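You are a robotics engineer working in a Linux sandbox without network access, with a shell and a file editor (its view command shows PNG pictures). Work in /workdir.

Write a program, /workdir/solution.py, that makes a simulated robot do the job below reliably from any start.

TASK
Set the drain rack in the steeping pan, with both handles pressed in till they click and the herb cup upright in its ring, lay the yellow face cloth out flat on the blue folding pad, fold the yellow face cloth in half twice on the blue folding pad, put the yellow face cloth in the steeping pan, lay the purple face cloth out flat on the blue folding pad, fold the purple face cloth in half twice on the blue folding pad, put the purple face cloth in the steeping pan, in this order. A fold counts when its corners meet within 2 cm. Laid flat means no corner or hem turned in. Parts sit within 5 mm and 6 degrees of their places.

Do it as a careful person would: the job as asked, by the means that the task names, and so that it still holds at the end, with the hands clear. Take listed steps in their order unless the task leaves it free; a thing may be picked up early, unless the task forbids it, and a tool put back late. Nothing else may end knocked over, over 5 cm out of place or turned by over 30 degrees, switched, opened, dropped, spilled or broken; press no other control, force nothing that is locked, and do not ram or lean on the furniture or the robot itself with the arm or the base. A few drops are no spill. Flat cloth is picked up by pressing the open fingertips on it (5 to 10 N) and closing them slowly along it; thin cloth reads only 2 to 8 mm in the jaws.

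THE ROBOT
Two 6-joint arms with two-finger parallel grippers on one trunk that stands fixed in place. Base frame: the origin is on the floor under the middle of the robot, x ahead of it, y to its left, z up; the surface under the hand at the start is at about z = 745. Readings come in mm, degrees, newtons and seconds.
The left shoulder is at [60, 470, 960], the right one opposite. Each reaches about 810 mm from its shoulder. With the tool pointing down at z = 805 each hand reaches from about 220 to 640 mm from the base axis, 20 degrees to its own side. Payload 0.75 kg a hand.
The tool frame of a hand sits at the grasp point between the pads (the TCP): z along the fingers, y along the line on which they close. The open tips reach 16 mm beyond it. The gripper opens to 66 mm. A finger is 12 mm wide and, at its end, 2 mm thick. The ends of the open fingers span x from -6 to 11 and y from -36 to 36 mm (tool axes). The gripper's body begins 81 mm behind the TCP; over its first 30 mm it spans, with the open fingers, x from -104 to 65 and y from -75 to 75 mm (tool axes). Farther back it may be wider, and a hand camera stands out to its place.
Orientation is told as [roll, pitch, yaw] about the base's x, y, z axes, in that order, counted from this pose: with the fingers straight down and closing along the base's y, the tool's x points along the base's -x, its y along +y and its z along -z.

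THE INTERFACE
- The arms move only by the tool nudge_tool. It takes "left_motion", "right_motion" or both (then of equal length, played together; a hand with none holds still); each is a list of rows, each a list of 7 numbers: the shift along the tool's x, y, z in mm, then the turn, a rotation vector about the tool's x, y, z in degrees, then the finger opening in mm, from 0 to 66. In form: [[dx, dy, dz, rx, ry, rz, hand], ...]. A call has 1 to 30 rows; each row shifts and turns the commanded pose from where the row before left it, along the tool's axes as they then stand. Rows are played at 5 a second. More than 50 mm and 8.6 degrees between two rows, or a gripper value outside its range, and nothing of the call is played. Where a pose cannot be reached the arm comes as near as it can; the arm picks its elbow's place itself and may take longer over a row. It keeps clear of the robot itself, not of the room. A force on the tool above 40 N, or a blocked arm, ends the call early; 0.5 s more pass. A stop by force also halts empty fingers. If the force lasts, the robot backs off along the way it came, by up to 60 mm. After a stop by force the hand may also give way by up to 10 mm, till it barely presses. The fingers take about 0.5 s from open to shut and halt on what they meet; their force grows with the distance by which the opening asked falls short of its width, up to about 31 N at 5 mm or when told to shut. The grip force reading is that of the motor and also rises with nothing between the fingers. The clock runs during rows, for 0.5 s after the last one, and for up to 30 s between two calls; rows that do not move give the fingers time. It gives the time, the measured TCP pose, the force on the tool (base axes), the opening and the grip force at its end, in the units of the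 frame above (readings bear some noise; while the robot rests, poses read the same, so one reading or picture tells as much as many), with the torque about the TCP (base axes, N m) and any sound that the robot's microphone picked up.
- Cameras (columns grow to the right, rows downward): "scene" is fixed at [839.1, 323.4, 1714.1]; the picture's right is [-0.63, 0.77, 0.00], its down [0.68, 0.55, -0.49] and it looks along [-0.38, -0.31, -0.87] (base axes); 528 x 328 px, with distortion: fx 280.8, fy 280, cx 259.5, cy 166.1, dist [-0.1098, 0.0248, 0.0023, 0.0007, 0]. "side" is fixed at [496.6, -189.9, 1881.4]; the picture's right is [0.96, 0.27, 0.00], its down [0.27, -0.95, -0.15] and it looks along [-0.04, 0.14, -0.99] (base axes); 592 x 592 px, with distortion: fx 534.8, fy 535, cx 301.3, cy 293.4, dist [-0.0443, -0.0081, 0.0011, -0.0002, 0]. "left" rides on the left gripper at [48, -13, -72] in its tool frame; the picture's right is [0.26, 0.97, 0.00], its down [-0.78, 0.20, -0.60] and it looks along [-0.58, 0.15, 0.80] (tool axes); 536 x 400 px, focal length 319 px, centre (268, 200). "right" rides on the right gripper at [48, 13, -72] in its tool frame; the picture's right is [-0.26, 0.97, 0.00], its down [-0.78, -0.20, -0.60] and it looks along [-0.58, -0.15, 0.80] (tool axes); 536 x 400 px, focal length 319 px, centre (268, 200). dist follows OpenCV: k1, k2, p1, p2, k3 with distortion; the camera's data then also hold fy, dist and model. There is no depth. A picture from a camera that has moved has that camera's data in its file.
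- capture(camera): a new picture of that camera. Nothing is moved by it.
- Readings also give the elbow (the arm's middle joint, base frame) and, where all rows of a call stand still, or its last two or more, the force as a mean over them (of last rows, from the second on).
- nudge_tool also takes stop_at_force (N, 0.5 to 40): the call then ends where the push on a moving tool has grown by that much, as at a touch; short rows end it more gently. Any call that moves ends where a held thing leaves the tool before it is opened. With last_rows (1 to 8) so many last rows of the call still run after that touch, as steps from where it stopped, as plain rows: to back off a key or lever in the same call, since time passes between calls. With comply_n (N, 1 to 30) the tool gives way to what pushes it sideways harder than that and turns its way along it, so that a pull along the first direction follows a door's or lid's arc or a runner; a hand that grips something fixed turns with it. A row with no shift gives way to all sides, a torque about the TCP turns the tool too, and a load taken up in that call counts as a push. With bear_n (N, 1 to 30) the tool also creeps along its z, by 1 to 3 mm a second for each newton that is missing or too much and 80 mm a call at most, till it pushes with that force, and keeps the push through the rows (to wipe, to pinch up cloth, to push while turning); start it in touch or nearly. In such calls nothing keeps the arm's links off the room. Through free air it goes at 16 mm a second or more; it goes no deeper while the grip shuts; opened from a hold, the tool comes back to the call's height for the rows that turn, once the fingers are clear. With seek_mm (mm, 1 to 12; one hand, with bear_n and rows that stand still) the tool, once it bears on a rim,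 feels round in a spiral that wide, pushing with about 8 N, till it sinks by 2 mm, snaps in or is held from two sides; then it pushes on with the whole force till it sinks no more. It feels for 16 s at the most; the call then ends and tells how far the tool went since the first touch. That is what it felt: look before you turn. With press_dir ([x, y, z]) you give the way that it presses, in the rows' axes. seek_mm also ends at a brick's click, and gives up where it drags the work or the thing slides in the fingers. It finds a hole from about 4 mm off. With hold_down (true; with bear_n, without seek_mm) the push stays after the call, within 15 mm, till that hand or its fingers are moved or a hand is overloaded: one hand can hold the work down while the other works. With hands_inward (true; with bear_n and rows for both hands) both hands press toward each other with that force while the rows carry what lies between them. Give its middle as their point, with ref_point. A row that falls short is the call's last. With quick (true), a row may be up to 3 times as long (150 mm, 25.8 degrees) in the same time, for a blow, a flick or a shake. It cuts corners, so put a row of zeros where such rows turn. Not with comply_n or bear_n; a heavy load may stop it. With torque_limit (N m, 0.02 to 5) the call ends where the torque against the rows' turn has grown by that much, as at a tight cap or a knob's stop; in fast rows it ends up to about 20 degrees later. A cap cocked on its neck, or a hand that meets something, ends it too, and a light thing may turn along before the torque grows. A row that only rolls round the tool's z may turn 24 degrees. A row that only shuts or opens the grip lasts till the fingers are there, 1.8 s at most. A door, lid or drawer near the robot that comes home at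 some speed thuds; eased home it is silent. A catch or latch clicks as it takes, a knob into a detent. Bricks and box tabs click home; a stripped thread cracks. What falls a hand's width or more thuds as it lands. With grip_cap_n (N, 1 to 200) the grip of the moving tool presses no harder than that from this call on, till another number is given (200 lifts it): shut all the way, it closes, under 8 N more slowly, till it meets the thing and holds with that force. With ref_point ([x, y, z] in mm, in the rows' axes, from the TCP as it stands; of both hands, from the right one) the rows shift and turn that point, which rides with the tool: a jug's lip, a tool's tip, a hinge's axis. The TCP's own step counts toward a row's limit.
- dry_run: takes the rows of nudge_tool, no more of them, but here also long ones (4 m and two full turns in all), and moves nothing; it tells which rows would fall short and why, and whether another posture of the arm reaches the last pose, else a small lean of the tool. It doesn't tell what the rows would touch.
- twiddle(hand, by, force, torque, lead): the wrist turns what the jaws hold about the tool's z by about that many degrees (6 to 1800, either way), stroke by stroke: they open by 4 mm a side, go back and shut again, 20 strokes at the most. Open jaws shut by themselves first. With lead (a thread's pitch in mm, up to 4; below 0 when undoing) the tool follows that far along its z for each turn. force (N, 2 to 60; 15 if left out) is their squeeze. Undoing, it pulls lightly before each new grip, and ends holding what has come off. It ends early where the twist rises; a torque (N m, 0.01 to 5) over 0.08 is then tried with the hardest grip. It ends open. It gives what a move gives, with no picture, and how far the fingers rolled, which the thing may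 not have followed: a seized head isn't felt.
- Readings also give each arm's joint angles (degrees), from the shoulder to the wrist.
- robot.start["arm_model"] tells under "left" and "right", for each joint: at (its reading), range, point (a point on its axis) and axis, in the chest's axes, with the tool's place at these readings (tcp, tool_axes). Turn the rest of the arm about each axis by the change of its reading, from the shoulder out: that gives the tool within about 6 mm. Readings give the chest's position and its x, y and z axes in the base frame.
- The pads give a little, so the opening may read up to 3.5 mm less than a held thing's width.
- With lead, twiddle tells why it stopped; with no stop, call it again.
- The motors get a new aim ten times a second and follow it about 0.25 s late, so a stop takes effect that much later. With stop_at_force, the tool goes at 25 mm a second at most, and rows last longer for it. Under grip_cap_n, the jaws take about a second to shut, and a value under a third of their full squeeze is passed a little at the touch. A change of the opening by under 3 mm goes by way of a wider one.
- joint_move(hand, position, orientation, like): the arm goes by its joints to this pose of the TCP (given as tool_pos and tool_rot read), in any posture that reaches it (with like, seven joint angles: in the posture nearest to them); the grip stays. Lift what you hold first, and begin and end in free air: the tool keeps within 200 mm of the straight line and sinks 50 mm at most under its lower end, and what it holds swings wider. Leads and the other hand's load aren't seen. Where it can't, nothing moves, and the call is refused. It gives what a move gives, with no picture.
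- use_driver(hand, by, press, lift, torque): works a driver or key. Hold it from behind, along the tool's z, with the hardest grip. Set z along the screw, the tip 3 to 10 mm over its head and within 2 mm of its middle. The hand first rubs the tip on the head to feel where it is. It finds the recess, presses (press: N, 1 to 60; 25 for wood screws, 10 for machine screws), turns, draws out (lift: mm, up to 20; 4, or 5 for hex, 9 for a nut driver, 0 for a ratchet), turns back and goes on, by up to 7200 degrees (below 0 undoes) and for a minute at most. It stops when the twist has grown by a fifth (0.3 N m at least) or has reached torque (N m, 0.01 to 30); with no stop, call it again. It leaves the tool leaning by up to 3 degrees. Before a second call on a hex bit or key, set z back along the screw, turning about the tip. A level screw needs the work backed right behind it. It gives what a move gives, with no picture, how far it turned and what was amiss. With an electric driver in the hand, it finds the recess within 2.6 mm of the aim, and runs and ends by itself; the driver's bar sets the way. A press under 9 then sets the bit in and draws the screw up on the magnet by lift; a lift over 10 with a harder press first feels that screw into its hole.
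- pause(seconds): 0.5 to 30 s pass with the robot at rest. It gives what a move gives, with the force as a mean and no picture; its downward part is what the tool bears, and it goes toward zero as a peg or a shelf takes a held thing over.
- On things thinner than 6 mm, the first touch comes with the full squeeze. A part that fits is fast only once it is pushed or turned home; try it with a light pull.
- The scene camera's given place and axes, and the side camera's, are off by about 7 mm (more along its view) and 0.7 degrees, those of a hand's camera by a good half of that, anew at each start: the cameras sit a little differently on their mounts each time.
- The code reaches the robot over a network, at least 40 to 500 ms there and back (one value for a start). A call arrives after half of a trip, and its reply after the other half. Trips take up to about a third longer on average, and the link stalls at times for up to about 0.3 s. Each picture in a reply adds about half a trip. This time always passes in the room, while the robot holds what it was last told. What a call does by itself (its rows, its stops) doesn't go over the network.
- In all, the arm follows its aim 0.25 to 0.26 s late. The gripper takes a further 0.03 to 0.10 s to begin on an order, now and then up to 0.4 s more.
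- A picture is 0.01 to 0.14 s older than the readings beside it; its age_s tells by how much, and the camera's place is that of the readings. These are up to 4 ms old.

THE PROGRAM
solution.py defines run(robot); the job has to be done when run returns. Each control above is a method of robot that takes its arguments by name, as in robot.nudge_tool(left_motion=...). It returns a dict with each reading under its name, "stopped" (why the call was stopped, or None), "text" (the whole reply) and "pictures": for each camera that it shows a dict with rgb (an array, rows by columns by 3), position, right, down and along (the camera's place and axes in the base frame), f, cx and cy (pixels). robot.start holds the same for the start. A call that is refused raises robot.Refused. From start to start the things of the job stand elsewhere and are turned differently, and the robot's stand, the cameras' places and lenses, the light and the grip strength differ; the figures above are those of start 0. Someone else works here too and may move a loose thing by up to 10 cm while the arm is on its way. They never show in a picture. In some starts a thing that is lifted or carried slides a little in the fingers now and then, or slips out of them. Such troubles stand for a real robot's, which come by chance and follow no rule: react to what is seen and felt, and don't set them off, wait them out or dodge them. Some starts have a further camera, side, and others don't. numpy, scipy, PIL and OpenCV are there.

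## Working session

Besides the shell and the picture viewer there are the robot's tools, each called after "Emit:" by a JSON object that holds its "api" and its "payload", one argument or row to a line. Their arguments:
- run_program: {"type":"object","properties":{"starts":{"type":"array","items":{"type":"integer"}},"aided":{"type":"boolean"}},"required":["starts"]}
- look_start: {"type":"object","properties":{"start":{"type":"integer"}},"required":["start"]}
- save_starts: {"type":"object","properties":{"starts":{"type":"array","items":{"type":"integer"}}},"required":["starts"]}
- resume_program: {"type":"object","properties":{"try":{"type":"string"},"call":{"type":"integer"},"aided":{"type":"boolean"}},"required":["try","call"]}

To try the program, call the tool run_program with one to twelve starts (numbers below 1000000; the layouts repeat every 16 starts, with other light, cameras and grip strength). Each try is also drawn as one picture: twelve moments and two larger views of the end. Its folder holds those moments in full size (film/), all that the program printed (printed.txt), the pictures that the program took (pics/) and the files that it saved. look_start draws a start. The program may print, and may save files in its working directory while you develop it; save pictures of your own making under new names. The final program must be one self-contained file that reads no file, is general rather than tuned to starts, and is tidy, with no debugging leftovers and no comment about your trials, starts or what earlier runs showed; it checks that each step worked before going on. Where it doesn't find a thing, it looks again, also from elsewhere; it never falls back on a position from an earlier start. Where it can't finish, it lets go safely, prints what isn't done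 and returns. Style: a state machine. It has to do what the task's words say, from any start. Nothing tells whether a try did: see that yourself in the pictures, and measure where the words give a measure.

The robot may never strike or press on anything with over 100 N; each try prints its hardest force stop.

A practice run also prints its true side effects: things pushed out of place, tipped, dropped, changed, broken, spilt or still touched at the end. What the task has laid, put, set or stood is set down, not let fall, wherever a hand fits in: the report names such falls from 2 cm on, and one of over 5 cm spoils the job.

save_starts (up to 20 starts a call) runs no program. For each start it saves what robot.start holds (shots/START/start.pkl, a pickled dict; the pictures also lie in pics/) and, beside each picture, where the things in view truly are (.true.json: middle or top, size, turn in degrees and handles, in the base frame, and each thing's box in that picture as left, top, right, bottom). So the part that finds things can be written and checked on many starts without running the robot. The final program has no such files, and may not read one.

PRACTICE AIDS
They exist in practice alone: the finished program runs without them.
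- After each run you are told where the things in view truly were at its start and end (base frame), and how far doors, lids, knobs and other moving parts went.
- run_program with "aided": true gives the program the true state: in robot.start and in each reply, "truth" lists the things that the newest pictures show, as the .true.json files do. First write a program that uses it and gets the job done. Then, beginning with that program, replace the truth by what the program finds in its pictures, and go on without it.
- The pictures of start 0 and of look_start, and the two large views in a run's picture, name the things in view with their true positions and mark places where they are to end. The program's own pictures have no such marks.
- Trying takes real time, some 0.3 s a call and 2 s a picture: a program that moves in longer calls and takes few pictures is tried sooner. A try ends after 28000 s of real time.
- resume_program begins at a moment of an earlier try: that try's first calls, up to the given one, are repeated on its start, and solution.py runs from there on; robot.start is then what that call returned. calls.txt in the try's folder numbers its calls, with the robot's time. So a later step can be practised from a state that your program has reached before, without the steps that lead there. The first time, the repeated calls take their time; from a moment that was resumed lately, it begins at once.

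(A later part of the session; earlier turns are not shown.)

View /workdir/tmp/scene0.png

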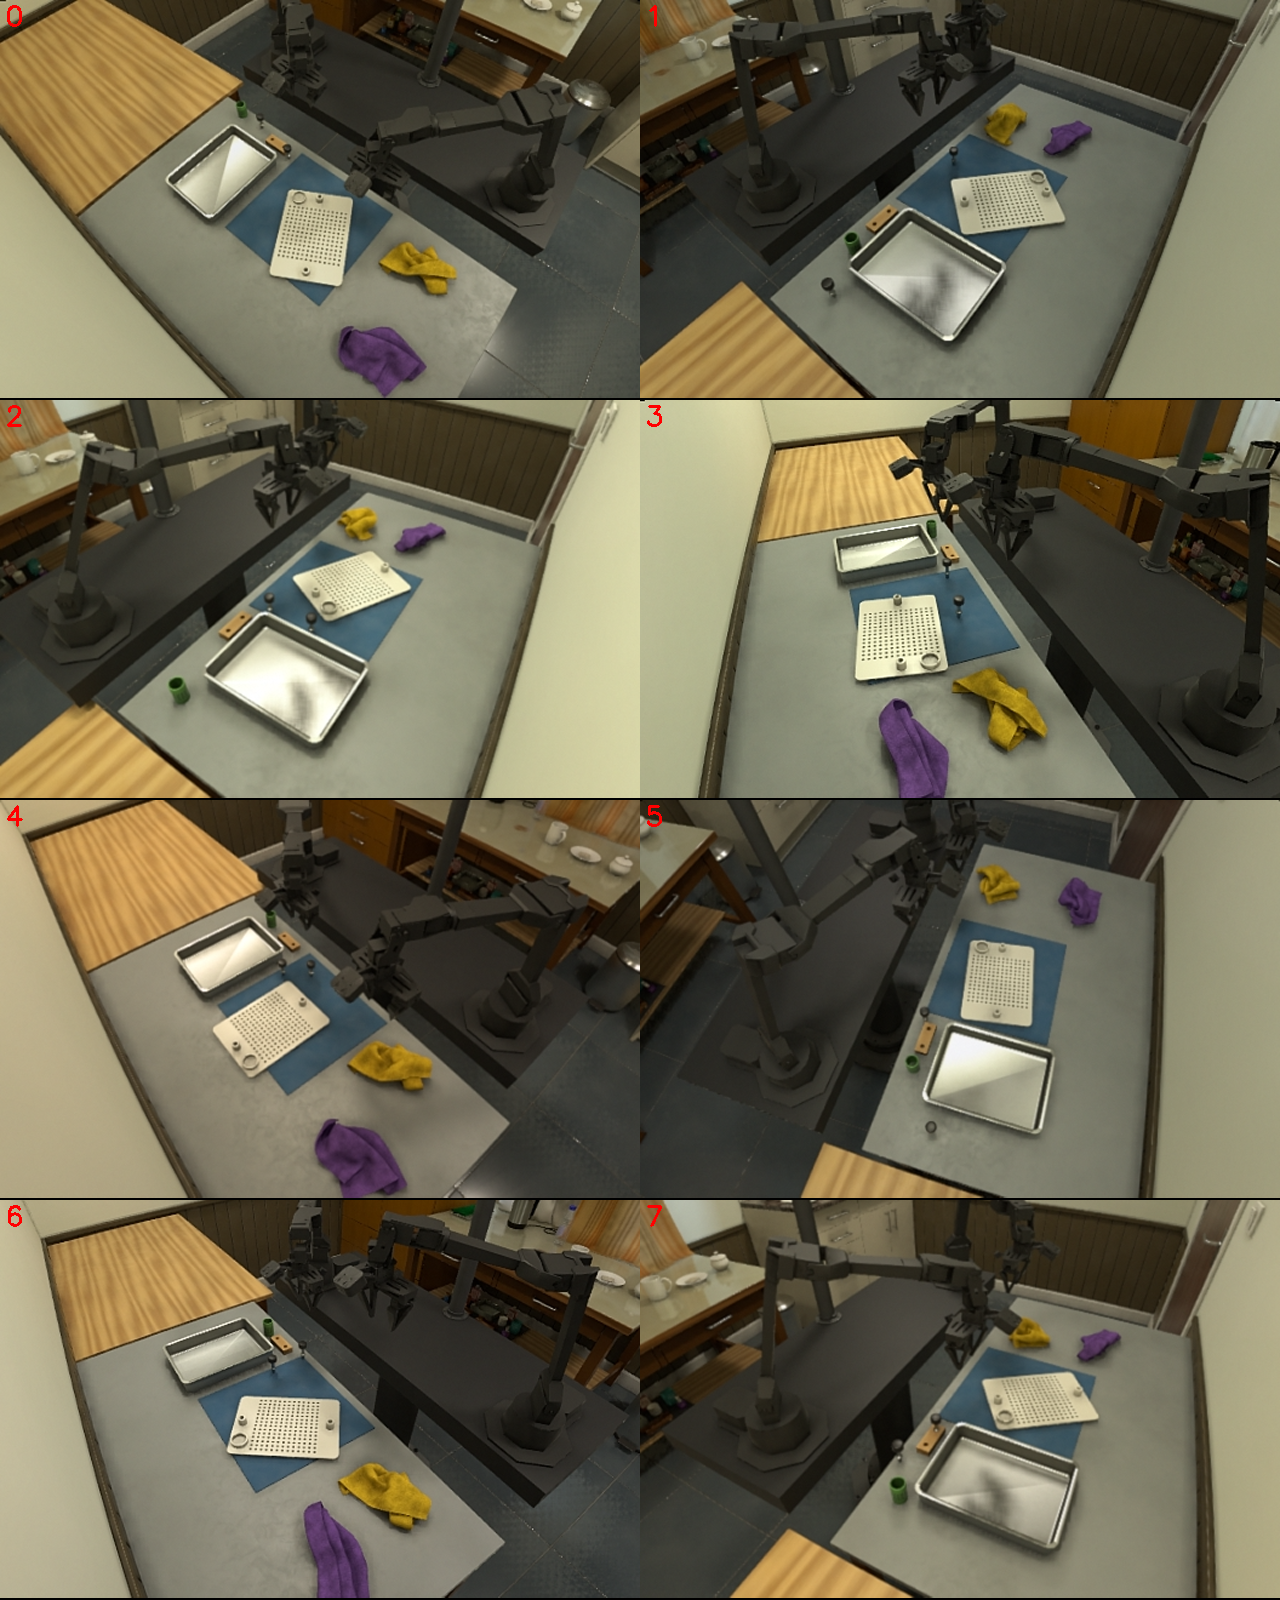

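View /workdir/tmp/side0.png

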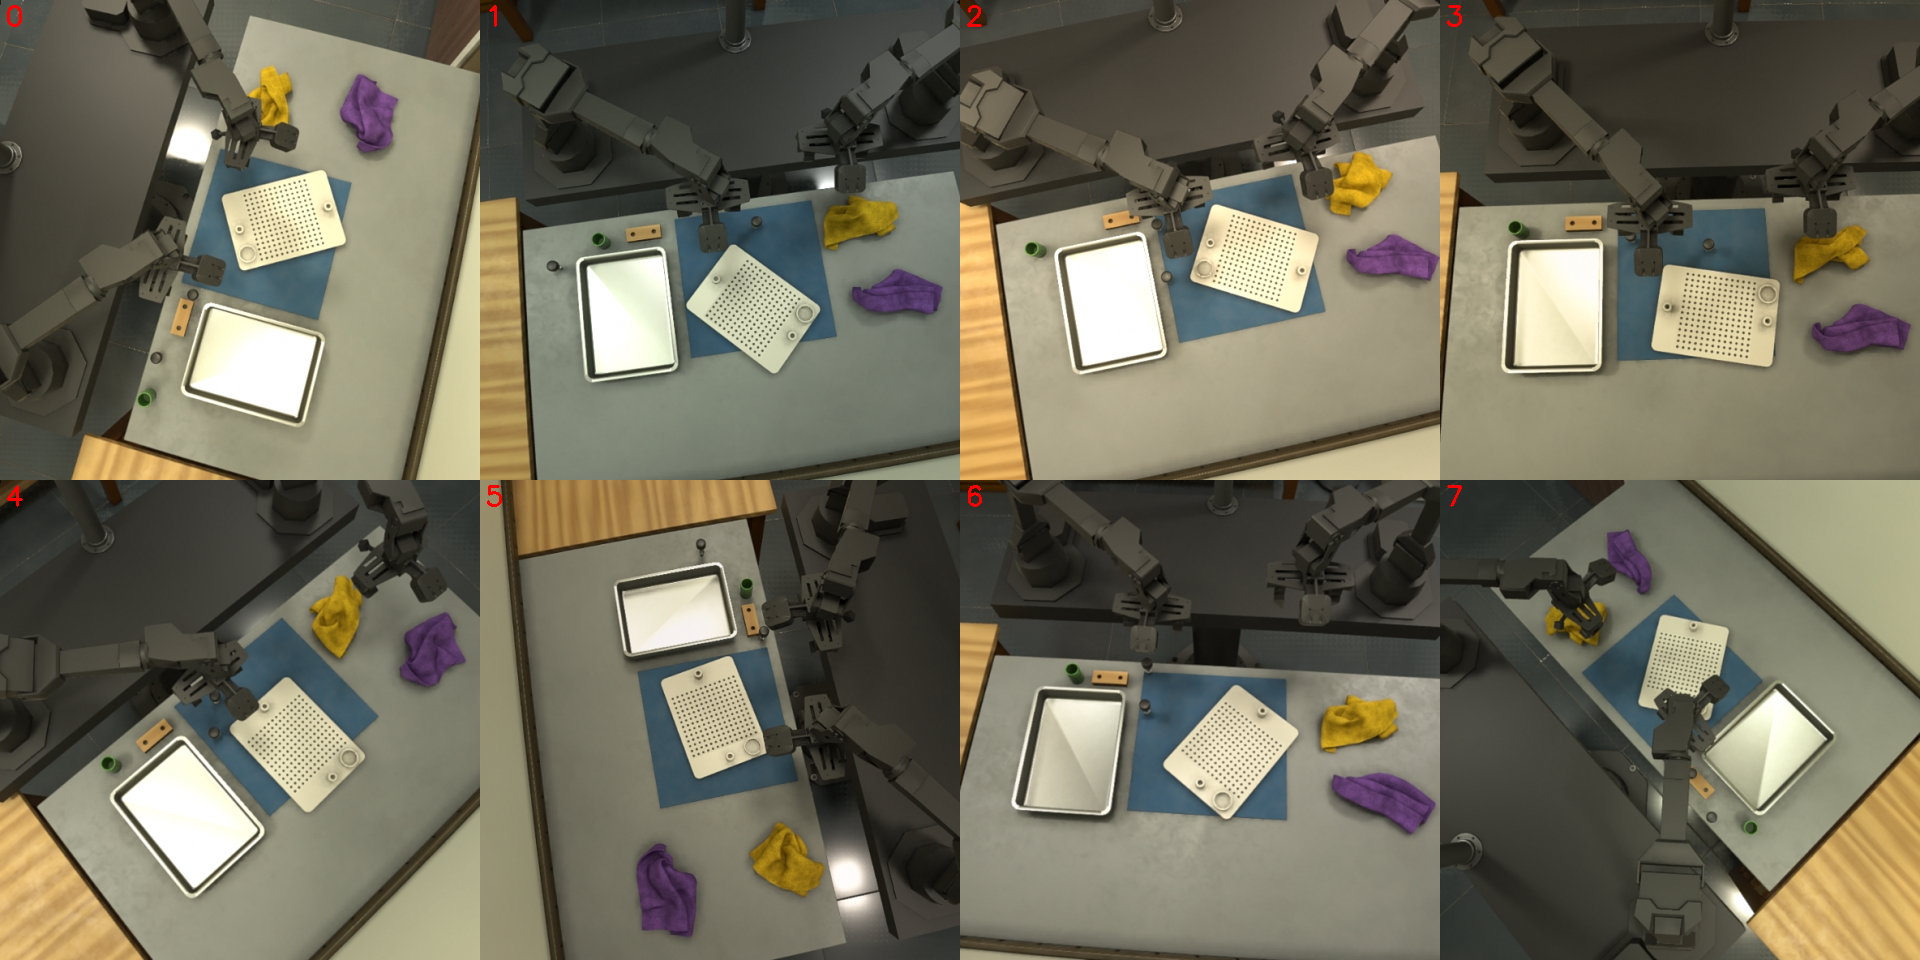

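```bash
cd /workdir; python3 -c "
import pickle,cv2,numpy as np,json
crops=[]
for s in range(16):
    d=pickle.load(open(f'shots/{s}/start.pkl','rb'))
    for cam in ['left','right']:
        im=d['pictures'][cam]['rgb'][:,:,::-1]
        for t in json.load(open(f'shots/{s}/pics/000_{cam}.true.json'))['things']:
            if t['name'] in('lifting handle','herb cup') and 'box' in t:
                b=t['box']; cx,cy=(b[0]+b[2])//2,(b[1]+b[3])//2
                sz=max(b[2]-b[0],b[3]-b[1])
                if sz>40 and 30<cx<506 and 30<cy<370:
                    r=int(sz*0.65)
                    c=cv2.getRectSubPix(im,(2*r,2*r),(cx,cy))
                    crops.append((sz,cv2.resize(c,(240,240),interpolation=cv2.INTER_CUBIC)))
crops.sort(key=lambda c:-c[0]); print([c[0] for c in crops])
c=[x[1] for x in crops[:10]]
cv2.imwrite('tmp/a.png',np.vstack([np.hstack(c[:5]),np.hstack(c[5:10])]))
"
```

```text
[72, 68, 59, 57, 52, 51, 50, 50, 49, 47, 44, 43, 42]
```

View /workdir/tmp/a.png

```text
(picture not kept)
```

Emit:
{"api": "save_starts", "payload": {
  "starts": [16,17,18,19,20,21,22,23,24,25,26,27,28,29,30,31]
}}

```text
shots/16: start.pkl, pics/000_scene.true.json, pics/000_right.true.json, pics/000_left.true.json, pics/000_side.true.json
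shots/17: start.pkl, pics/000_scene.true.json, pics/000_right.true.json, pics/000_left.true.json, pics/000_side.true.json
shots/18: start.pkl, pics/000_scene.true.json, pics/000_right.true.json, pics/000_left.true.json, pics/000_side.true.json
shots/19: start.pkl, pics/000_scene.true.json, pics/000_right.true.json, pics/000_left.true.json, pics/000_side.true.json
shots/20: start.pkl, pics/000_scene.true.json, pics/000_right.true.json, pics/000_left.true.json, pics/000_side.true.json
shots/21: start.pkl, pics/000_scene.true.json, pics/000_right.true.json, pics/000_left.true.json, pics/000_side.true.json
shots/22: start.pkl, pics/000_scene.true.json, pics/000_right.true.json, pics/000_left.true.json, pics/000_side.true.json
shots/23: start.pkl, pics/000_scene.true.json, pics/000_right.true.json, pics/000_left.true.json, pics/000_side.true.json
shots/24: start.pkl, pics/000_scene.true.json, pics/000_right.true.json, pics/000_left.true.json, pics/000_side.true.json
shots/25: start.pkl, pics/000_scene.true.json, pics/000_right.true.json, pics/000_left.true.json, pics/000_side.true.json
shots/26: start.pkl, pics/000_scene.true.json, pics/000_right.true.json, pics/000_left.true.json, pics/000_side.true.json
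shots/27: start.pkl, pics/000_scene.true.json, pics/000_right.true.json, pics/000_left.true.json, pics/000_side.true.json
shots/28: start.pkl, pics/000_scene.true.json, pics/000_right.true.json, pics/000_left.true.json, pics/000_side.true.json
shots/29: start.pkl, pics/000_scene.true.json, pics/000_right.true.json, pics/000_left.true.json, pics/000_side.true.json
shots/30: start.pkl, pics/000_scene.true.json, pics/000_right.true.json, pics/000_left.true.json, pics/000_side.true.json
shots/31: start.pkl, pics/000_scene.true.json, pics/000_right.true.json, pics/000_left.true.json, pics/000_side.true.json
```

```bash
cd /workdir; python3 -c "
import json,glob,pickle
for s in [0,16,1,17,2,18,5,21]:
    T={}
    for f in sorted(glob.glob(f'shots/{s}/pics/*.true.json')):
        for t in json.load(open(f))['things']:
            T[(t['name'],tuple(t.get('centre',t.get('top'))))]=t
    d=pickle.load(open(f'shots/{s}/start.pkl','rb'))
    print('---',s,list(d['pictures']),d['left_tool_pos'],d['right_tool_pos'], d['pictures']['scene']['position'],d['pictures']['side']['position'])
    print([ (k[0][:6],k[1][:2],T[k].get('yaw')) for k in sorted(T)])
for s in range(32):
    d=pickle.load(open(f'shots/{s}/start.pkl','rb'))
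    p=d['pictures']; print(s,p['scene']['position'],p['scene']['f'],p['scene']['rgb'].shape,p['side']['position'],p['side']['f'],p['left']['f'])
"
```

```text
--- 0 ['scene', 'right', 'left', 'side'] [392.7, 142.8, 960.1] [319.2, -154.3, 1034.5] [ 839.1  323.4 1714.1] [ 496.6 -189.9 1881.4]
[('blue f', (495.0, 5.0), 90.0), ('drain ', (526.0, 46.0), -60.0), ('face c', (409.0, 358.0), None), ('face c', (676.0, 386.0), None), ('herb c', (312.0, -481.0), 107.0), ('liftin', (312.0, -378.0), 94.0), ('liftin', (356.0, -207.0), 152.0), ('pan', (545.0, -330.0), -90.0), ('steepi', (545.0, -330.0), -90.0)]
--- 16 ['scene', 'right', 'left', 'side'] [406.2, 231.7, 999.5] [269.2, -108.5, 1073.7] [ 873.3  374.4 1667.9] [ 176.4 -287.1 1842. ]
[('blue f', (495.0, 5.0), 90.0), ('drain ', (526.0, 46.0), -60.0), ('face c', (409.0, 358.0), None), ('face c', (676.0, 386.0), None), ('herb c', (312.0, -481.0), 107.0), ('liftin', (312.0, -378.0), 94.0), ('liftin', (356.0, -207.0), 152.0), ('pan', (545.0, -330.0), -90.0)]
--- 1 ['scene', 'right', 'left', 'side'] [265.2, 119.1, 1067.2] [324.6, -140.8, 1039.3] [ 805.1 -697.5 1515.2] [ 554.  -130.9 1853.7]
[('blue f', (445.0, -45.0), 90.0), ('drain ', (525.0, -59.0), 135.0), ('face c', (333.0, 266.0), None), ('face c', (550.0, 310.0), None), ('herb c', (299.0, -431.0), -85.0), ('liftin', (313.0, -21.0), -112.0), ('liftin', (352.0, -553.0), 76.0), ('pan', (495.0, -380.0), -90.0), ('steepi', (495.0, -380.0), -90.0)]
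--- 17 ['scene', 'right', 'left', 'side'] [276.2, 89.0, 1069.8] [381.7, -232.1, 998.8] [ 754.3  589.3 1467.1] [ 489.   -98.7 1864.1]
[('blue f', (445.0, -45.0), 90.0), ('drain ', (525.0, -59.0), 135.0), ('face c', (333.0, 266.0), None), ('face c', (550.0, 310.0), None), ('herb c', (299.0, -431.0), -85.0), ('liftin', (313.0, -20.0), -112.0), ('liftin', (353.0, -553.0), 76.0), ('pan', (495.0, -380.0), -90.0), ('steepi', (495.0, -380.0), -90.0)]
--- 2 ['scene', 'right', 'left', 'side'] [314.4, 163.9, 1057.7] [347.3, -69.4, 1025.3] [ 804.1 -669.7 1476.9] [ 552.5  -45.4 1866.9]
[('blue f', (445.0, 55.0), 90.0), ('drain ', (459.0, 98.0), -29.0), ('face c', (320.0, 406.0), None), ('face c', (538.0, 433.0), None), ('herb c', (327.0, -447.0), -171.0), ('liftin', (333.0, -128.0), 121.0), ('liftin', (465.0, -129.0), 109.0), ('pan', (495.0, -280.0), -90.0), ('steepi', (495.0, -280.0), -90.0)]
--- 18 ['scene', 'right', 'left', 'side'] [311.5, 169.4, 1054.1] [339.8, -100.0, 1020.8] [ 563.7  958.7 1806.6] [ 473.6  317.1 1824.5]
[('blue f', (445.0, 55.0), 90.0), ('drain ', (459.0, 98.0), -29.0), ('face c', (320.0, 406.0), None), ('face c', (538.0, 433.0), None), ('herb c', (327.0, -447.0), -171.0), ('liftin', (333.0, -128.0), 121.0), ('liftin', (465.0, -129.0), 109.0), ('pan', (495.0, -280.0), -90.0), ('steepi', (495.0, -280.0), -90.0)]
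--- 5 ['scene', 'right', 'left', 'side'] [323.5, 144.7, 1053.5] [274.7, -93.0, 1070.5] [ 524.9 -621.9 1721.6] [ 516.9  211.6 1876.8]
[('blue f', (495.0, 5.0), 90.0), ('drain ', (495.0, -19.0), -170.0), ('face c', (377.0, 390.0), None), ('face c', (692.0, 393.0), None), ('herb c', (335.0, -359.0), 25.0), ('liftin', (319.0, -211.0), 40.0), ('liftin', (438.0, -505.0), -41.0), ('pan', (545.0, -330.0), -90.0)]
--- 21 ['scene', 'right', 'left', 'side'] [334.6, 115.8, 1048.0] [326.4, -137.3, 1031.0] [ 588.6 -730.4 1615.4] [ 492.9 -308.8 2237.7]
[('blue f', (495.0, 5.0), 90.0), ('drain ', (495.0, -19.0), -170.0), ('face c', (377.0, 390.0), None), ('face c', (692.0, 393.0), None), ('herb c', (335.0, -359.0), 25.0), ('liftin', (319.0, -211.0), 40.0), ('liftin', (437.0, -506.0), -41.0), ('pan', (545.0, -330.0), -90.0), ('steepi', (545.0, -330.0), -90.0)]
0 [ 839.1  323.4 1714.1] 280.8 (328, 528, 3) [ 496.6 -189.9 1881.4] 534.8 319.1
1 [ 805.1 -697.5 1515.2] 292.7 (328, 528, 3) [ 554.  -130.9 1853.7] 517.6 319.1
2 [ 804.1 -669.7 1476.9] 307.1 (328, 528, 3) [ 552.5  -45.4 1866.9] 535.1 319.1
3 [ 622.2  694.4 1416.4] 317.8 (328, 528, 3) [ 611.9 -115.8 1867.2] 558.0 319.1
4 [ 797.   583.5 1631.9] 292.7 (328, 528, 3) [ 603.4 -188.7 1838.9] 536.8 319.1
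5 [ 524.9 -621.9 1721.6] 301.2 (328, 528, 3) [ 516.9  211.6 1876.8] 525.9 319.1
6 [ 809.5  665.3 1534.8] 308.4 (328, 528, 3) [ 842.2   12.2 1812.9] 544.2 319.1
7 [ 665.2 -804.1 1456.2] 298.7 (328, 528, 3) [ 261.6 -297.1 1865.7] 498.0 319.1
8 [ 682.5 -711.3 1587. ] 298.6 (328, 528, 3) [ 792.4  281.4 2149.2] 733.9 319.1
9 [ 674.8  778.7 1472. ] 325.0 (328, 528, 3) [ 616.2  -89.1 2241.4] 763.6 319.1
10 [ 432.7 -802.  1961.6] 400.7 (328, 528, 3) [ 582.6  -45.9 2236.6] 629.6 319.1
11 [ 483.4 -870.1 1409.1] 321.6 (328, 528, 3) [ 439.6  280.  1837.7] 519.5 319.1
12 [ 735.5 -435.9 1700.7] 373.3 (328, 528, 3) [ 563.9  -63.9 2242.7] 735.6 319.1
13 [ 670.8 -775.6 1519.9] 298.4 (328, 528, 3) [ 440.3 -248.1 1881.3] 495.0 319.1
14 [ 795.9  565.5 1636.7] 310.9 (328, 528, 3) [ 643.4 -294.7 2201.9] 713.0 319.1
15 [ 518.  -847.  1447.6] 308.8 (328, 528, 3) [ 735.   180.1 1848.4] 525.1 319.1
16 [ 873.3  374.4 1667.9] 265.7 (328, 528, 3) [ 176.4 -287.1 1842. ] 559.0 319.1
17 [ 754.3  589.3 1467.1] 320.4 (328, 528, 3) [ 489.   -98.7 1864.1] 507.5 319.1
18 [ 563.7  958.7 1806.6] 399.3 (328, 528, 3) [ 473.6  317.1 1824.5] 535.5 319.1
19 [ 704.4  429.9 1667.2] 301.8 (328, 528, 3) [ 261.9 -171.  2234.4] 692.4 319.1
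20 [ 647.5  767.6 1525.7] 298.6 (328, 528, 3) [ 403.6  446.9 2176.5] 700.8 319.1
21 [ 588.6 -730.4 1615.4] 306.0 (328, 528, 3) [ 492.9 -308.8 2237.7] 699.2 319.1
22 [ 775.1  528.3 1672.5] 297.9 (328, 528, 3) [ 827.1  -61.8 1817.4] 561.9 319.1
23 [ 868.   522.2 1600.4] 288.1 (328, 528, 3) [ 387.8 -151.3 1905.1] 602.9 319.1
24 [ 731.1  427.8 1709. ] 293.3 (328, 528, 3) [ 591.4 -313.1 2217.6] 701.1 319.1
25 [   83.7 -1474.1  1771.7] 405.0 (328, 528, 3) [ 551.8  -72.  1897.4] 575.6 319.1
26 [ 807.2 -546.5 1573.7] 296.5 (328, 528, 3) [ 210.8 -114.1 1889.3] 421.8 319.1
27 [ 679.   673.2 1510.3] 286.5 (328, 528, 3) [ 525.   -15.4 1881.8] 522.1 319.1
28 [  233.  -1091.2  1598.3] 405.0 (328, 528, 3) [ 611.2 -259.5 2202.6] 718.7 319.1
29 [ 745.9  608.  1523.3] 300.3 (328, 528, 3) [ 717.   -73.4 2204. ] 719.3 319.1
30 [ 798.2 -752.2 1956.3] 388.1 (328, 528, 3) [ 478.9  -91.  1896.6] 473.7 319.1
31 [ 696.2 -629.5 1642.2] 290.7 (328, 528, 3) [ 618.2  110.4 1895.2] 554.8 319.1
```

```bash
cd /workdir; cat > solution.py <<'EOF'
import numpy as np, os, time, sys, pickle
def run(robot):
    print(os.getcwd(), sys.version, os.listdir('.'), os.path.exists('/workdir/shots'), os.cpu_count())
    print([a for a in dir(robot) if not a.startswith('_')])
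    print(robot.start.keys())
    def show(tag,r,t0):
        print('==',tag,round(time.time()-t0,2),list(r.get('pictures',{})), [k for k in r if k not in robot.start]); print(r['text'])
    t=time.time(); r=robot.nudge_tool(right_motion=[[-20,0,0,0,0,0,66]]*5); show('fwd100',r,t)
    t=time.time(); r=robot.nudge_tool(right_motion=[[0,0,0,0,0,0,66]]*3); show('still',r,t)
    t=time.time(); r=robot.nudge_tool(right_motion=[[0,0,0,0,0,0,66]]*3); show('still',r,t)
    t=time.time(); r=robot.nudge_tool(right_motion=[[20,0,0,0,0,0,66]]*5); show('back100',r,t)
    t=time.time(); r=robot.capture(camera='right'); show('cap',r,t)
    t=time.time(); r=robot.dry_run(right_motion=[[-400,0,0,0,0,0,66]]); show('dry',r,t)
    t=time.time(); r=robot.pause(seconds=5); show('pause',r,t)
    t=time.time(); r=robot.nudge_tool(right_motion=[[0,0,0,0,0,0,0]]*30); show('still30',r,t)
    print(r.get('truth'))
EOF
```

```text
(no output)
```

Emit:
{"api": "run_program", "payload": {
  "starts": [0],
  "aided": true
}}

```text
start 0: the program ran to its end; ended at 22 s after 8 calls; force stops 0; side effects: none; picture: runs/003_start0/film.png
truly, at the start (base frame, mm): drain rack middle [526.0, 46.0, 765.0], turned -60.0 degrees; herb cup middle [312.0, -481.0, 774.0], turned 107.0 degrees; lifting handle middle [356.0, -207.0, 778.0], turned 152.0 degrees; lifting handle middle [312.0, -378.0, 778.0], turned 94.0 degrees; face cloth middle [409.0, 358.0, 769.0], its own corners [[385.0, 430.0, 748.0], [337.0, 342.0, 749.0], [484.0, 290.0, 748.0], [389.0, 449.0, 789.0]], 25% lying open; blue folding pad top [495.0, 5.0, 749.0], turned 90.0 degrees; pan top [545.0, -330.0, 749.0], turned -90.0 degrees; face cloth middle [676.0, 386.0, 767.0], its own corners [[699.0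, 387.0, 748.0], [670.0, 303.0, 784.0], [753.0, 466.0, 748.0], [652.0, 498.0, 748.0]], 33% lying open; steeping pan middle [545.0, -330.0, 770.0], turned -90.0 degrees
truly, at the end (base frame, mm): drain rack middle [526.0, 46.0, 765.0], turned -60.0 degrees; herb cup middle [312.0, -481.0, 774.0], turned 107.0 degrees; lifting handle middle [356.0, -207.0, 778.0], turned 152.0 degrees; lifting handle middle [312.0, -378.0, 778.0], turned 94.0 degrees; face cloth middle [409.0, 358.0, 769.0], its own corners [[385.0, 430.0, 748.0], [337.0, 342.0, 749.0], [484.0, 290.0, 748.0], [389.0, 449.0, 789.0]], 25% lying open; blue folding pad top [495.0, 5.0, 749.0], turned 90.0 degrees; pan top [545.0, -330.0, 749.0], turned -90.0 degrees; face cloth middle [676.0, 386.0, 767.0], its own corners [[699.0, 387.0, 748.0], [670.0, 303.0, 784.0], [753.0, 466.0, 748.0], [652.0, 498.0, 748.0]], 33% lying open; steeping pan middle [545.0, -330.0, 770.0], turned -90.0 degrees
-0.1, -0.2, 959.8]
chest axes: [[1.0, 0.0, 0.0], [0.0, 1.0, 0.0], [0.0, 0.0, 1.0]]
== still30 3.7 [] ['left_mean force', 'right_mean force', "right joints allow a turn about the tool's z of"]
clock: 21.3
left_tool_pos: [392.6, 142.5, 959.9]
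left_tool_rot: [0.4, 0.6, 0.0]
left_ft_force: [0.3, -0.8, 0.5]
left_mean force: [0.35, -0.43, 0.27]
left_moment: [0.1, 0.0, -0.05]
left_opening: 66.1
left_finger_force: 0.0
left_joint angles: [44.5, 23.4, 0.0, 76.6, 0.2, 80.7, 44.4]
left_elbow: [183.4, 348.3, 1212.7]
right_tool_pos: [321.3, -153.4, 1027.0]
right_tool_rot: [-1.3, 0.9, 0.2]
right_ft_force: [6.1, 7.9, 0.5]
right_mean force: [7.18, 8.95, 1.07]
right_moment: [0.0, -0.06, 0.01]
right_opening: 0.1
right_finger_force: 24.2
right_joint angles: [50.5, 11.2, 0.0, 81.9, -0.1, 88.5, 50.3]
right_elbow: [138.5, -378.5, 1239.7]
right joints allow a turn about the tool's z of: [120.0, -220.0]
chest position: [-0.1, -0.2, 959.8]
chest axes: [[1.0, 0.0, 0.0], [0.0, 1.0, 0.0], [0.0, 0.0, 1.0]]
[{'name': 'drain rack', 'centre': [526.0, 46.0, 765.0], 'size': [210.0, 290.0, 32.0], 'yaw': -60.0, 'tilt': 0, 'foot_top_z': [749.0, 781.0]}, {'name': 'herb cup', 'centre': [312.0, -481.0, 774.0], 'size': [36.0, 36.0, 58.0], 'yaw': 107.0, 'tilt': 0, 'foot_top_z': [745.0, 803.0]}, {'name': 'lifting handle', 'centre': [356.0, -207.0, 778.0], 'size': [28.0, 28.0, 67.0], 'yaw': 152.0, 'tilt': 0, 'foot_top_z': [745.0, 812.0]}, {'name': 'lifting handle', 'centre': [312.0, -378.0, 778.0], 'size': [28.0, 28.0, 67.0], 'yaw': 94.0, 'tilt': 0, 'foot_top_z': [745.0, 812.0]}, {'name': 'face cloth', 'centre': [409.0, 358.0, 769.0], 'corners': [[363.0, 427.0, 776.0], [392.0, 265.0, 748.0], [474.0, 251.0, 752.0], [429.0, 452.0, 760.0]], 'top_z': 807.0, 'own_corners': [[385.0, 430.0, 748.0], [337.0, 342.0, 749.0], [484.0, 290.0, 748.0], [389.0, 449.0, 789.0]], 'lies_open': 0.25}, {'name': 'blue folding pad', 'top': [495.0, 5.0, 749.0], 'size': [380.0, 370.0], 'yaw': 90.0}, {'name': 'pan', 'top': [545.0, -330.0, 749.0], 'size': [214.0, 294.0], 'yaw': -90.0},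 {'name': 'face cloth', 'centre': [676.0, 386.0, 767.0], 'corners': [[610.0, 372.0, 750.0], [745.0, 313.0, 766.0], [753.0, 466.0, 748.0], [627.0, 508.0, 751.0]], 'top_z': 806.0, 'own_corners': [[699.0, 387.0, 748.0], [670.0, 303.0, 784.0], [753.0, 466.0, 748.0], [652.0, 498.0, 748.0]], 'lies_open': 0.33}, {'name': 'steeping pan', 'centre': [545.0, -330.0, 770.0], 'size': [220.0, 300.0, 50.0], 'yaw': -90.0, 'tilt': 0, 'foot_top_z': [745.0, 795.0]}]
```

```bash
cd /workdir; ls -R runs/003_start0 | head -40; grep -v -E '^(left_|chest|\[\{)' runs/003_start0/printed.txt | cut -c1-400; cat runs/003_start0/calls.txt | cut -c1-200
```

```text
runs/003_start0:
calls.txt
film
film.png
pics
printed.txt
solution.py

runs/003_start0/film:
00_0s.png
01_0s.png
02_7s.png
03_7s.png
04_7s.png
05_14s.png
06_14s.png
07_21s.png
08_21s.png
09_21s.png
10_22s.png
11_22s.png

runs/003_start0/pics:
000_left.json
000_left.png
000_right.json
000_right.png
000_scene.json
000_scene.png
000_side.json
000_side.png
006_right.json
006_right.png
/workdir/runs/003_start0 3.13.15 (main, Aug  5 2026, 12:25:43) [GCC 15.3.0] ['.link', 'solution.py', 'printed.txt', 'pics'] True 2
['Refused', 'start']
dict_keys(['stopped', 'text', 'clock', 'left_tool_pos', 'left_tool_rot', 'left_ft_force', 'left_moment', 'left_opening', 'left_finger_force', 'left_joint angles', 'left_elbow', 'right_tool_pos', 'right_tool_rot', 'right_ft_force', 'right_moment', 'right_opening', 'right_finger_force', 'right_joint angles', 'right_elbow', 'chest position', 'chest axes', 'truth', 'pictures', 'arm_model'])
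== fwd100 1.02 [] ["right joints allow a turn about the tool's z of"]
clock: 1.8
right_tool_pos: [415.5, -154.2, 1036.5]
right_tool_rot: [-0.5, 0.4, 0.1]
right_ft_force: [-15.9, -13.4, -8.8]
right_moment: [0.33, -0.21, -0.07]
right_opening: 65.9
right_finger_force: 0.0
right_joint angles: [41.6, 24.6, 0.0, 60.1, -0.1, 96.0, 41.5]
right_elbow: [194.1, -352.0, 1211.7]
right joints allow a turn about the tool's z of: [130.0, -210.0]
== still 0.83 [] ['left_mean force', 'right_mean force', "right joints allow a turn about the tool's z of"]
clock: 3.3
right_tool_pos: [416.3, -154.1, 1036.4]
right_tool_rot: [-0.4, 0.3, 0.1]
right_ft_force: [-15.6, -13.7, -10.0]
right_mean force: [-16.36, -13.63, -9.47]
right_moment: [0.28, -0.21, -0.04]
right_opening: 65.9
right_finger_force: 0.1
right_joint angles: [41.6, 24.7, 0.0, 59.8, -0.1, 96.1, 41.5]
right_elbow: [194.1, -352.0, 1211.7]
right joints allow a turn about the tool's z of: [130.0, -210.0]
== still 0.75 [] ['left_mean force', 'right_mean force', "right joints allow a turn about the tool's z of"]
clock: 4.8
right_tool_pos: [416.6, -154.0, 1036.6]
right_tool_rot: [-0.4, 0.3, 0.1]
right_ft_force: [-14.4, -11.1, -7.5]
right_mean force: [-14.52, -12.33, -7.78]
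right_moment: [0.28, -0.21, 0.03]
right_opening: 65.9
right_finger_force: 0.1
right_joint angles: [41.6, 24.8, 0.0, 59.7, -0.1, 96.1, 41.5]
right_elbow: [195.1, -351.2, 1206.4]
right joints allow a turn about the tool's z of: [130.0, -210.0]
== back100 1.23 [] ["right joints allow a turn about the tool's z of"]
clock: 6.9
right_tool_pos: [322.7, -152.6, 1026.4]
right_tool_rot: [-1.5, 1.1, 0.1]
right_ft_force: [12.4, 14.4, 4.6]
right_moment: [-0.29, 0.27, 0.04]
right_opening: 65.9
right_finger_force: 0.0
right_joint angles: [50.5, 11.7, 0.0, 81.3, -0.1, 88.9, 50.3]
right_elbow: [134.6, -378.4, 1243.4]
right joints allow a turn about the tool's z of: [120.0, -220.0]
== cap 0.8 ['right'] ['taken']
taken
== dry 0.54 [] ['right hand would fall short']
right hand would fall short: row 1 (row 1: the arm is stretched; short by 225.0 mm and 0.0 degrees; no clear posture reaches the last pose from here)
== pause 3.09 [] ['left_mean force', 'right_mean force']
clock: 14.0
right_tool_pos: [322.1, -152.8, 1026.3]
right_tool_rot: [-1.4, 0.9, 0.2]
right_ft_force: [8.2, 10.4, 3.9]
right_mean force: [10.23, 11.39, 3.69]
right_moment: [-0.23, 0.16, 0.03]
right_opening: 65.9
right_finger_force: 0.0
right_joint angles: [50.5, 11.4, 0.0, 81.8, -0.1, 88.5, 50.3]
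right_elbow: [135.1, -377.0, 1243.1]
== still30 3.7 [] ['left_mean force', 'right_mean force', "right joints allow a turn about the tool's z of"]
clock: 21.3
right_tool_pos: [321.3, -153.4, 1027.0]
right_tool_rot: [-1.3, 0.9, 0.2]
right_ft_force: [6.1, 7.9, 0.5]
right_mean force: [7.18, 8.95, 1.07]
right_moment: [0.0, -0.06, 0.01]
right_opening: 0.1
right_finger_force: 24.2
right_joint angles: [50.5, 11.2, 0.0, 81.9, -0.1, 88.5, 50.3]
right_elbow: [138.5, -378.5, 1239.7]
right joints allow a turn about the tool's z of: [120.0, -220.0]
1 1.8 s nudge_tool
2 3.3 s nudge_tool
3 4.8 s nudge_tool
4 6.9 s nudge_tool
5 7.3 s capture
6 8.0 s dry_run
7 14.0 s pause
8 21.3 s nudge_tool
```

```bash
mkdir -p /workdir/src /workdir/exp; cd /workdir; which gcc cc clang g++
cat > src/10_base.py <<'EOF'
import math

import cv2
import numpy as np
from scipy import ndimage
from scipy.optimize import least_squares
from scipy.spatial.transform import Rotation

UP = np.array([0.0, 0.0, 1.0])
FINGERS_DOWN = np.diag([-1.0, 1.0, -1.0])


# ---------------------------------------------------------------- geometry

def vec(*values):
    return np.array(values, float)


def norm(v):
    return float(np.linalg.norm(v))


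def unit(v):
    v = np.asarray(v, float)
    return v / max(norm(v), 1e-9)


def heading(degrees):
    return vec(math.cos(math.radians(degrees)), math.sin(math.radians(degrees)), 0.0)


def bearing(v):
    return math.degrees(math.atan2(v[1], v[0]))


def wrap(degrees, period=360.0):
    return (degrees + period / 2) % period - period / 2


def turn(rotvec_degrees):
    return cv2.Rodrigues(np.radians(np.asarray(rotvec_degrees, float)))[0]


def rotvec(matrix):
    return Rotation.from_matrix(matrix).as_rotvec(degrees=True)


class Pose:
    """A rigid placement: position p in mm, and axes in the columns of R."""

    def __init__(self, p, R):
        self.p = np.array(p, float)
        self.R = np.array(R, float)

    def __matmul__(self, other):
        return Pose(self.p + self.R @ other.p, self.R @ other.R)

    def inverse(self):
        return Pose(-self.R.T @ self.p, self.R.T)

    def apply(self, points):
        return np.asarray(points, float) @ self.R.T + self.p

    def shifted(self, shift):
        return Pose(self.p + shift, self.R)

    def toward(self, other, share):
        return Pose(self.p + share * (other.p - self.p), turn(share * rotvec(other.R @ self.R.T)) @ self.R)


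def leaning(lean, toward, closing):
    """Tool axes with the fingers leant from straight down toward a bearing, closing along another."""
    z = math.sin(math.radians(lean)) * heading(toward) - math.cos(math.radians(lean)) * UP
    y = heading(closing)
    y = unit(y - UP * (y @ z) / z[2])
    return np.column_stack([np.cross(y, z), y, z])


class Picture:
    """An image with its lens and the pose of its camera (x right, y down, z along)."""

    def __init__(self, data):
        self.rgb = np.ascontiguousarray(data["rgb"], np.uint8)
        axes = np.column_stack([data["right"], data["down"], data["along"]])
        self.pose = Pose(data["position"], Rotation.from_matrix(axes).as_matrix())
        self.K = np.array([[data["f"], 0, data["cx"] - 0.5], [0, data.get("fy", data["f"]), data["cy"] - 0.5], [0, 0, 1]])
        self.dist = np.array(data.get("dist", np.zeros(5)), float)

    def project(self, points, pose=None):
        pose = pose or self.pose
        q = (np.asarray(points, float) - pose.p) @ pose.R
        xy = q[..., :2] / np.maximum(q[..., 2:], 1.0)
        if self.dist.any():
            k1, k2, p1, p2, k3 = self.dist
            x, y = xy[..., 0], xy[..., 1]
            r2 = np.minimum(x * x + y * y, 2.0)
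            gain = 1 + r2 * (k1 + r2 * (k2 + r2 * k3))
            xy = np.stack([x * gain + 2 * p1 * x * y + p2 * (r2 + 2 * x * x),
                           y * gain + p1 * (r2 + 2 * y * y) + 2 * p2 * x * y], -1)
        return xy * np.diag(self.K)[:2] + self.K[:2, 2]

    def rays(self, pixels):
        pixels = np.asarray(pixels, float)
        xy = cv2.undistortPoints(pixels.reshape(-1, 1, 2), self.K, self.dist).reshape(pixels.shape)
        return np.concatenate([xy, np.ones(pixels.shape[:-1] + (1,))], -1) @ self.pose.R.T

    def at_height(self, pixels, z):
        rays = self.rays(pixels)
        return self.pose.p + rays * ((z - self.pose.p[2]) / np.minimum(rays[..., 2], -1e-3))[..., None]
EOF
cat > exp/rig.py <<'EOF'

import pickle, time, json
class Rig:
    def __init__(self, robot):
        self.robot=robot; self.r=robot.start; self.log=[]; self.n=0
        self.cmd={h:self.read(h) for h in ('left','right')}
        self.open={h:min(66,self.r[h+'_opening']) for h in self.cmd}
    def read(self,h):
        return Pose(self.r[h+'_tool_pos'],Rotation.from_euler('xyz',self.r[h+'_tool_rot'],degrees=True).as_matrix()@FINGERS_DOWN)
    def rows(self,h,way,step=40,ang=7,opening=None):
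        out=[]; cur=self.cmd[h]
        if opening is not None: self.open[h]=opening
        for T in way:
            n=max(1,math.ceil(max(norm(T.p-cur.p)/step,norm(rotvec(cur.R.T@T.R))/ang)))
            a=cur
            for i in range(1,n+1):
                b=a.toward(T,i/n); d=cur.inverse()@b
                out.append([*map(float,d.p),*map(float,rotvec(d.R)),float(self.open[h])]); cur=b
        self.cmd[h]=cur
        return out
    def play(self,rows,**kw):
        n=max(len(v) for v in rows.values())
        for h in rows: rows[h]=rows[h]+[[0,0,0,0,0,0,rows[h][-1][6]]]*(n-len(rows[h]))
        for i in range(0,n,30):
            t=time.time()
            self.r=self.robot.nudge_tool(**{h+'_motion':v[i:i+30] for h,v in rows.items()},**kw)
            self.n+=1
            if self.r['stopped']:
                print('STOP',self.r['stopped'])
                for h in rows: self.cmd[h]=self.read(h)
                break
        if 'bear_n' in kw:
            for h in rows: self.cmd[h]=self.read(h)
        return self.r
    def go(self,h,*way,step=40,ang=7,opening=None,**kw):
        return self.play({h:self.rows(h,way,step,ang,opening)},**kw)
    def both(self,L,R,step=40,ang=7,**kw):
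        n=max(1,*[math.ceil(max(norm(T.p-self.cmd[h].p)/step,norm(rotvec(self.cmd[h].R.T@T.R))/ang)) for h,T in (('left',L),('right',R))])
        rows={h:self.rows(h,[self.cmd[h].toward(T,(i+1)/n) for i in range(n)],49.9,8.59) for h,T in (('left',L),('right',R))}
        return self.play(rows,**kw)
    def fix(self,h,T,n=2):
        for i in range(n):
            m=self.read(h); c=self.cmd[h]
            self.go(h,Pose(c.p+0.8*(T.p-m.p),turn(0.8*rotvec(T.R@m.R.T))@c.R))
    def grip(self,h,w,n=1,**kw):
        w0=self.open[h]; self.open[h]=w
        return self.play({h:[[0,0,0,0,0,0,float(w0+(w-w0)*(i+1)/n)] for i in range(n)]},**kw)
    def snap(self,cam,tag=''):
        c=self.robot.capture(camera=cam); self.n+=1
        e=dict(tag=tag,cam=cam,pic=c['pictures'][cam],r={k:v for k,v in self.r.items() if k!='pictures'},truth=c.get('truth'),cmd={h:(T.p,T.R) for h,T in self.cmd.items()})
        self.log.append(e); pickle.dump(self.log,open('log.pkl','wb'))
        return Picture(e['pic'])
    def say(self,h,tag=''):
        r=self.r
        print(f"[{self.n}] {tag} t={r['clock']} {h} pos={r[h+'_tool_pos']} cmd={np.round(self.cmd[h].p,1)} rot={r[h+'_tool_rot']} F={r[h+'_ft_force']} open={r[h+'_opening']} ff={r[h+'_finger_force']}", [l for l in r['text'].split('\n') if not l.startswith(('left_','right_','chest','clock','right joints','left joints'))])
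    def things(self,name):
        return [t for t in self.r['truth'] if t['name']==name]
SH={'left':vec(60,470,960),'right':vec(60,-470,960)}
def reachable(h,T): return norm(T.p-200*T.R[:,2]-SH[h])
EOF
cat > exp/e1.py <<'EOF'
def run(robot):
    g=Rig(robot); rng=np.random.default_rng(1)
    rack=np.array(g.things('drain rack')[0]['centre'])
    park={'left':Pose([330,420,1050],leaning(10,0,90)),'right':Pose([330,-420,1050],leaning(10,0,90))}
    g.both(park['left'],park['right'])
    g.snap('scene');g.snap('side')
    for h in ('right','left'):
        s=1 if h=='left' else -1
        g.snap(h,'park')
        k=0
        while k<14:
            lean=rng.uniform(0,40); tw=-s*rng.uniform(10,70); cl=tw+90+rng.uniform(-45,45)
            R=leaning(lean,tw,cl)
            look=R@vec(-0.45,0.15*s,0.88)
            d=rng.uniform(130,300)
            p=rack+vec(*rng.uniform(-50,50,2),0)-look*d
            T=Pose(p,R)
            if reachable(h,T)>575 or p[2]<860 or p[0]<250: continue
            g.go(h,T); g.say(h); g.snap(h,'rack'); k+=1
        g.go(h,Pose(g.cmd[h].p*vec(1,1,0)+vec(0,0,1000),g.cmd[h].R))
        if h=='right':
            for w in (40,28,15,0,66):
                g.grip(h,w); g.snap(h,'grip')
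            for p,l in (([430,-330,1000],0),([480,-330,950],-10),([400,-250,900],0)):
                g.go(h,Pose(p,leaning(l,0,90))); g.snap(h,'pan')
        g.go(h,park[h])
        if h=='left':
            for w in (40,28,15,0,66):
                g.grip(h,w); g.snap(h,'grip')
EOF
cat > ex.sh <<'EOF'
#!/bin/bash
cat src/10_base.py exp/rig.py "$@" > solution.py; python3 -m py_compile solution.py; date
EOF
chmod +x ex.sh; ./ex.sh exp/e1.py
```

```text
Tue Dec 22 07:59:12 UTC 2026which: no gcc in (/usr/local/sbin:/usr/local/bin:/usr/sbin:/usr/bin:/sbin:/bin)
which: no cc in (/usr/local/sbin:/usr/local/bin:/usr/sbin:/usr/bin:/sbin:/bin)
which: no clang in (/usr/local/sbin:/usr/local/bin:/usr/sbin:/usr/bin:/sbin:/bin)
which: no g++ in (/usr/local/sbin:/usr/local/bin:/usr/sbin:/usr/bin:/sbin:/bin)
```

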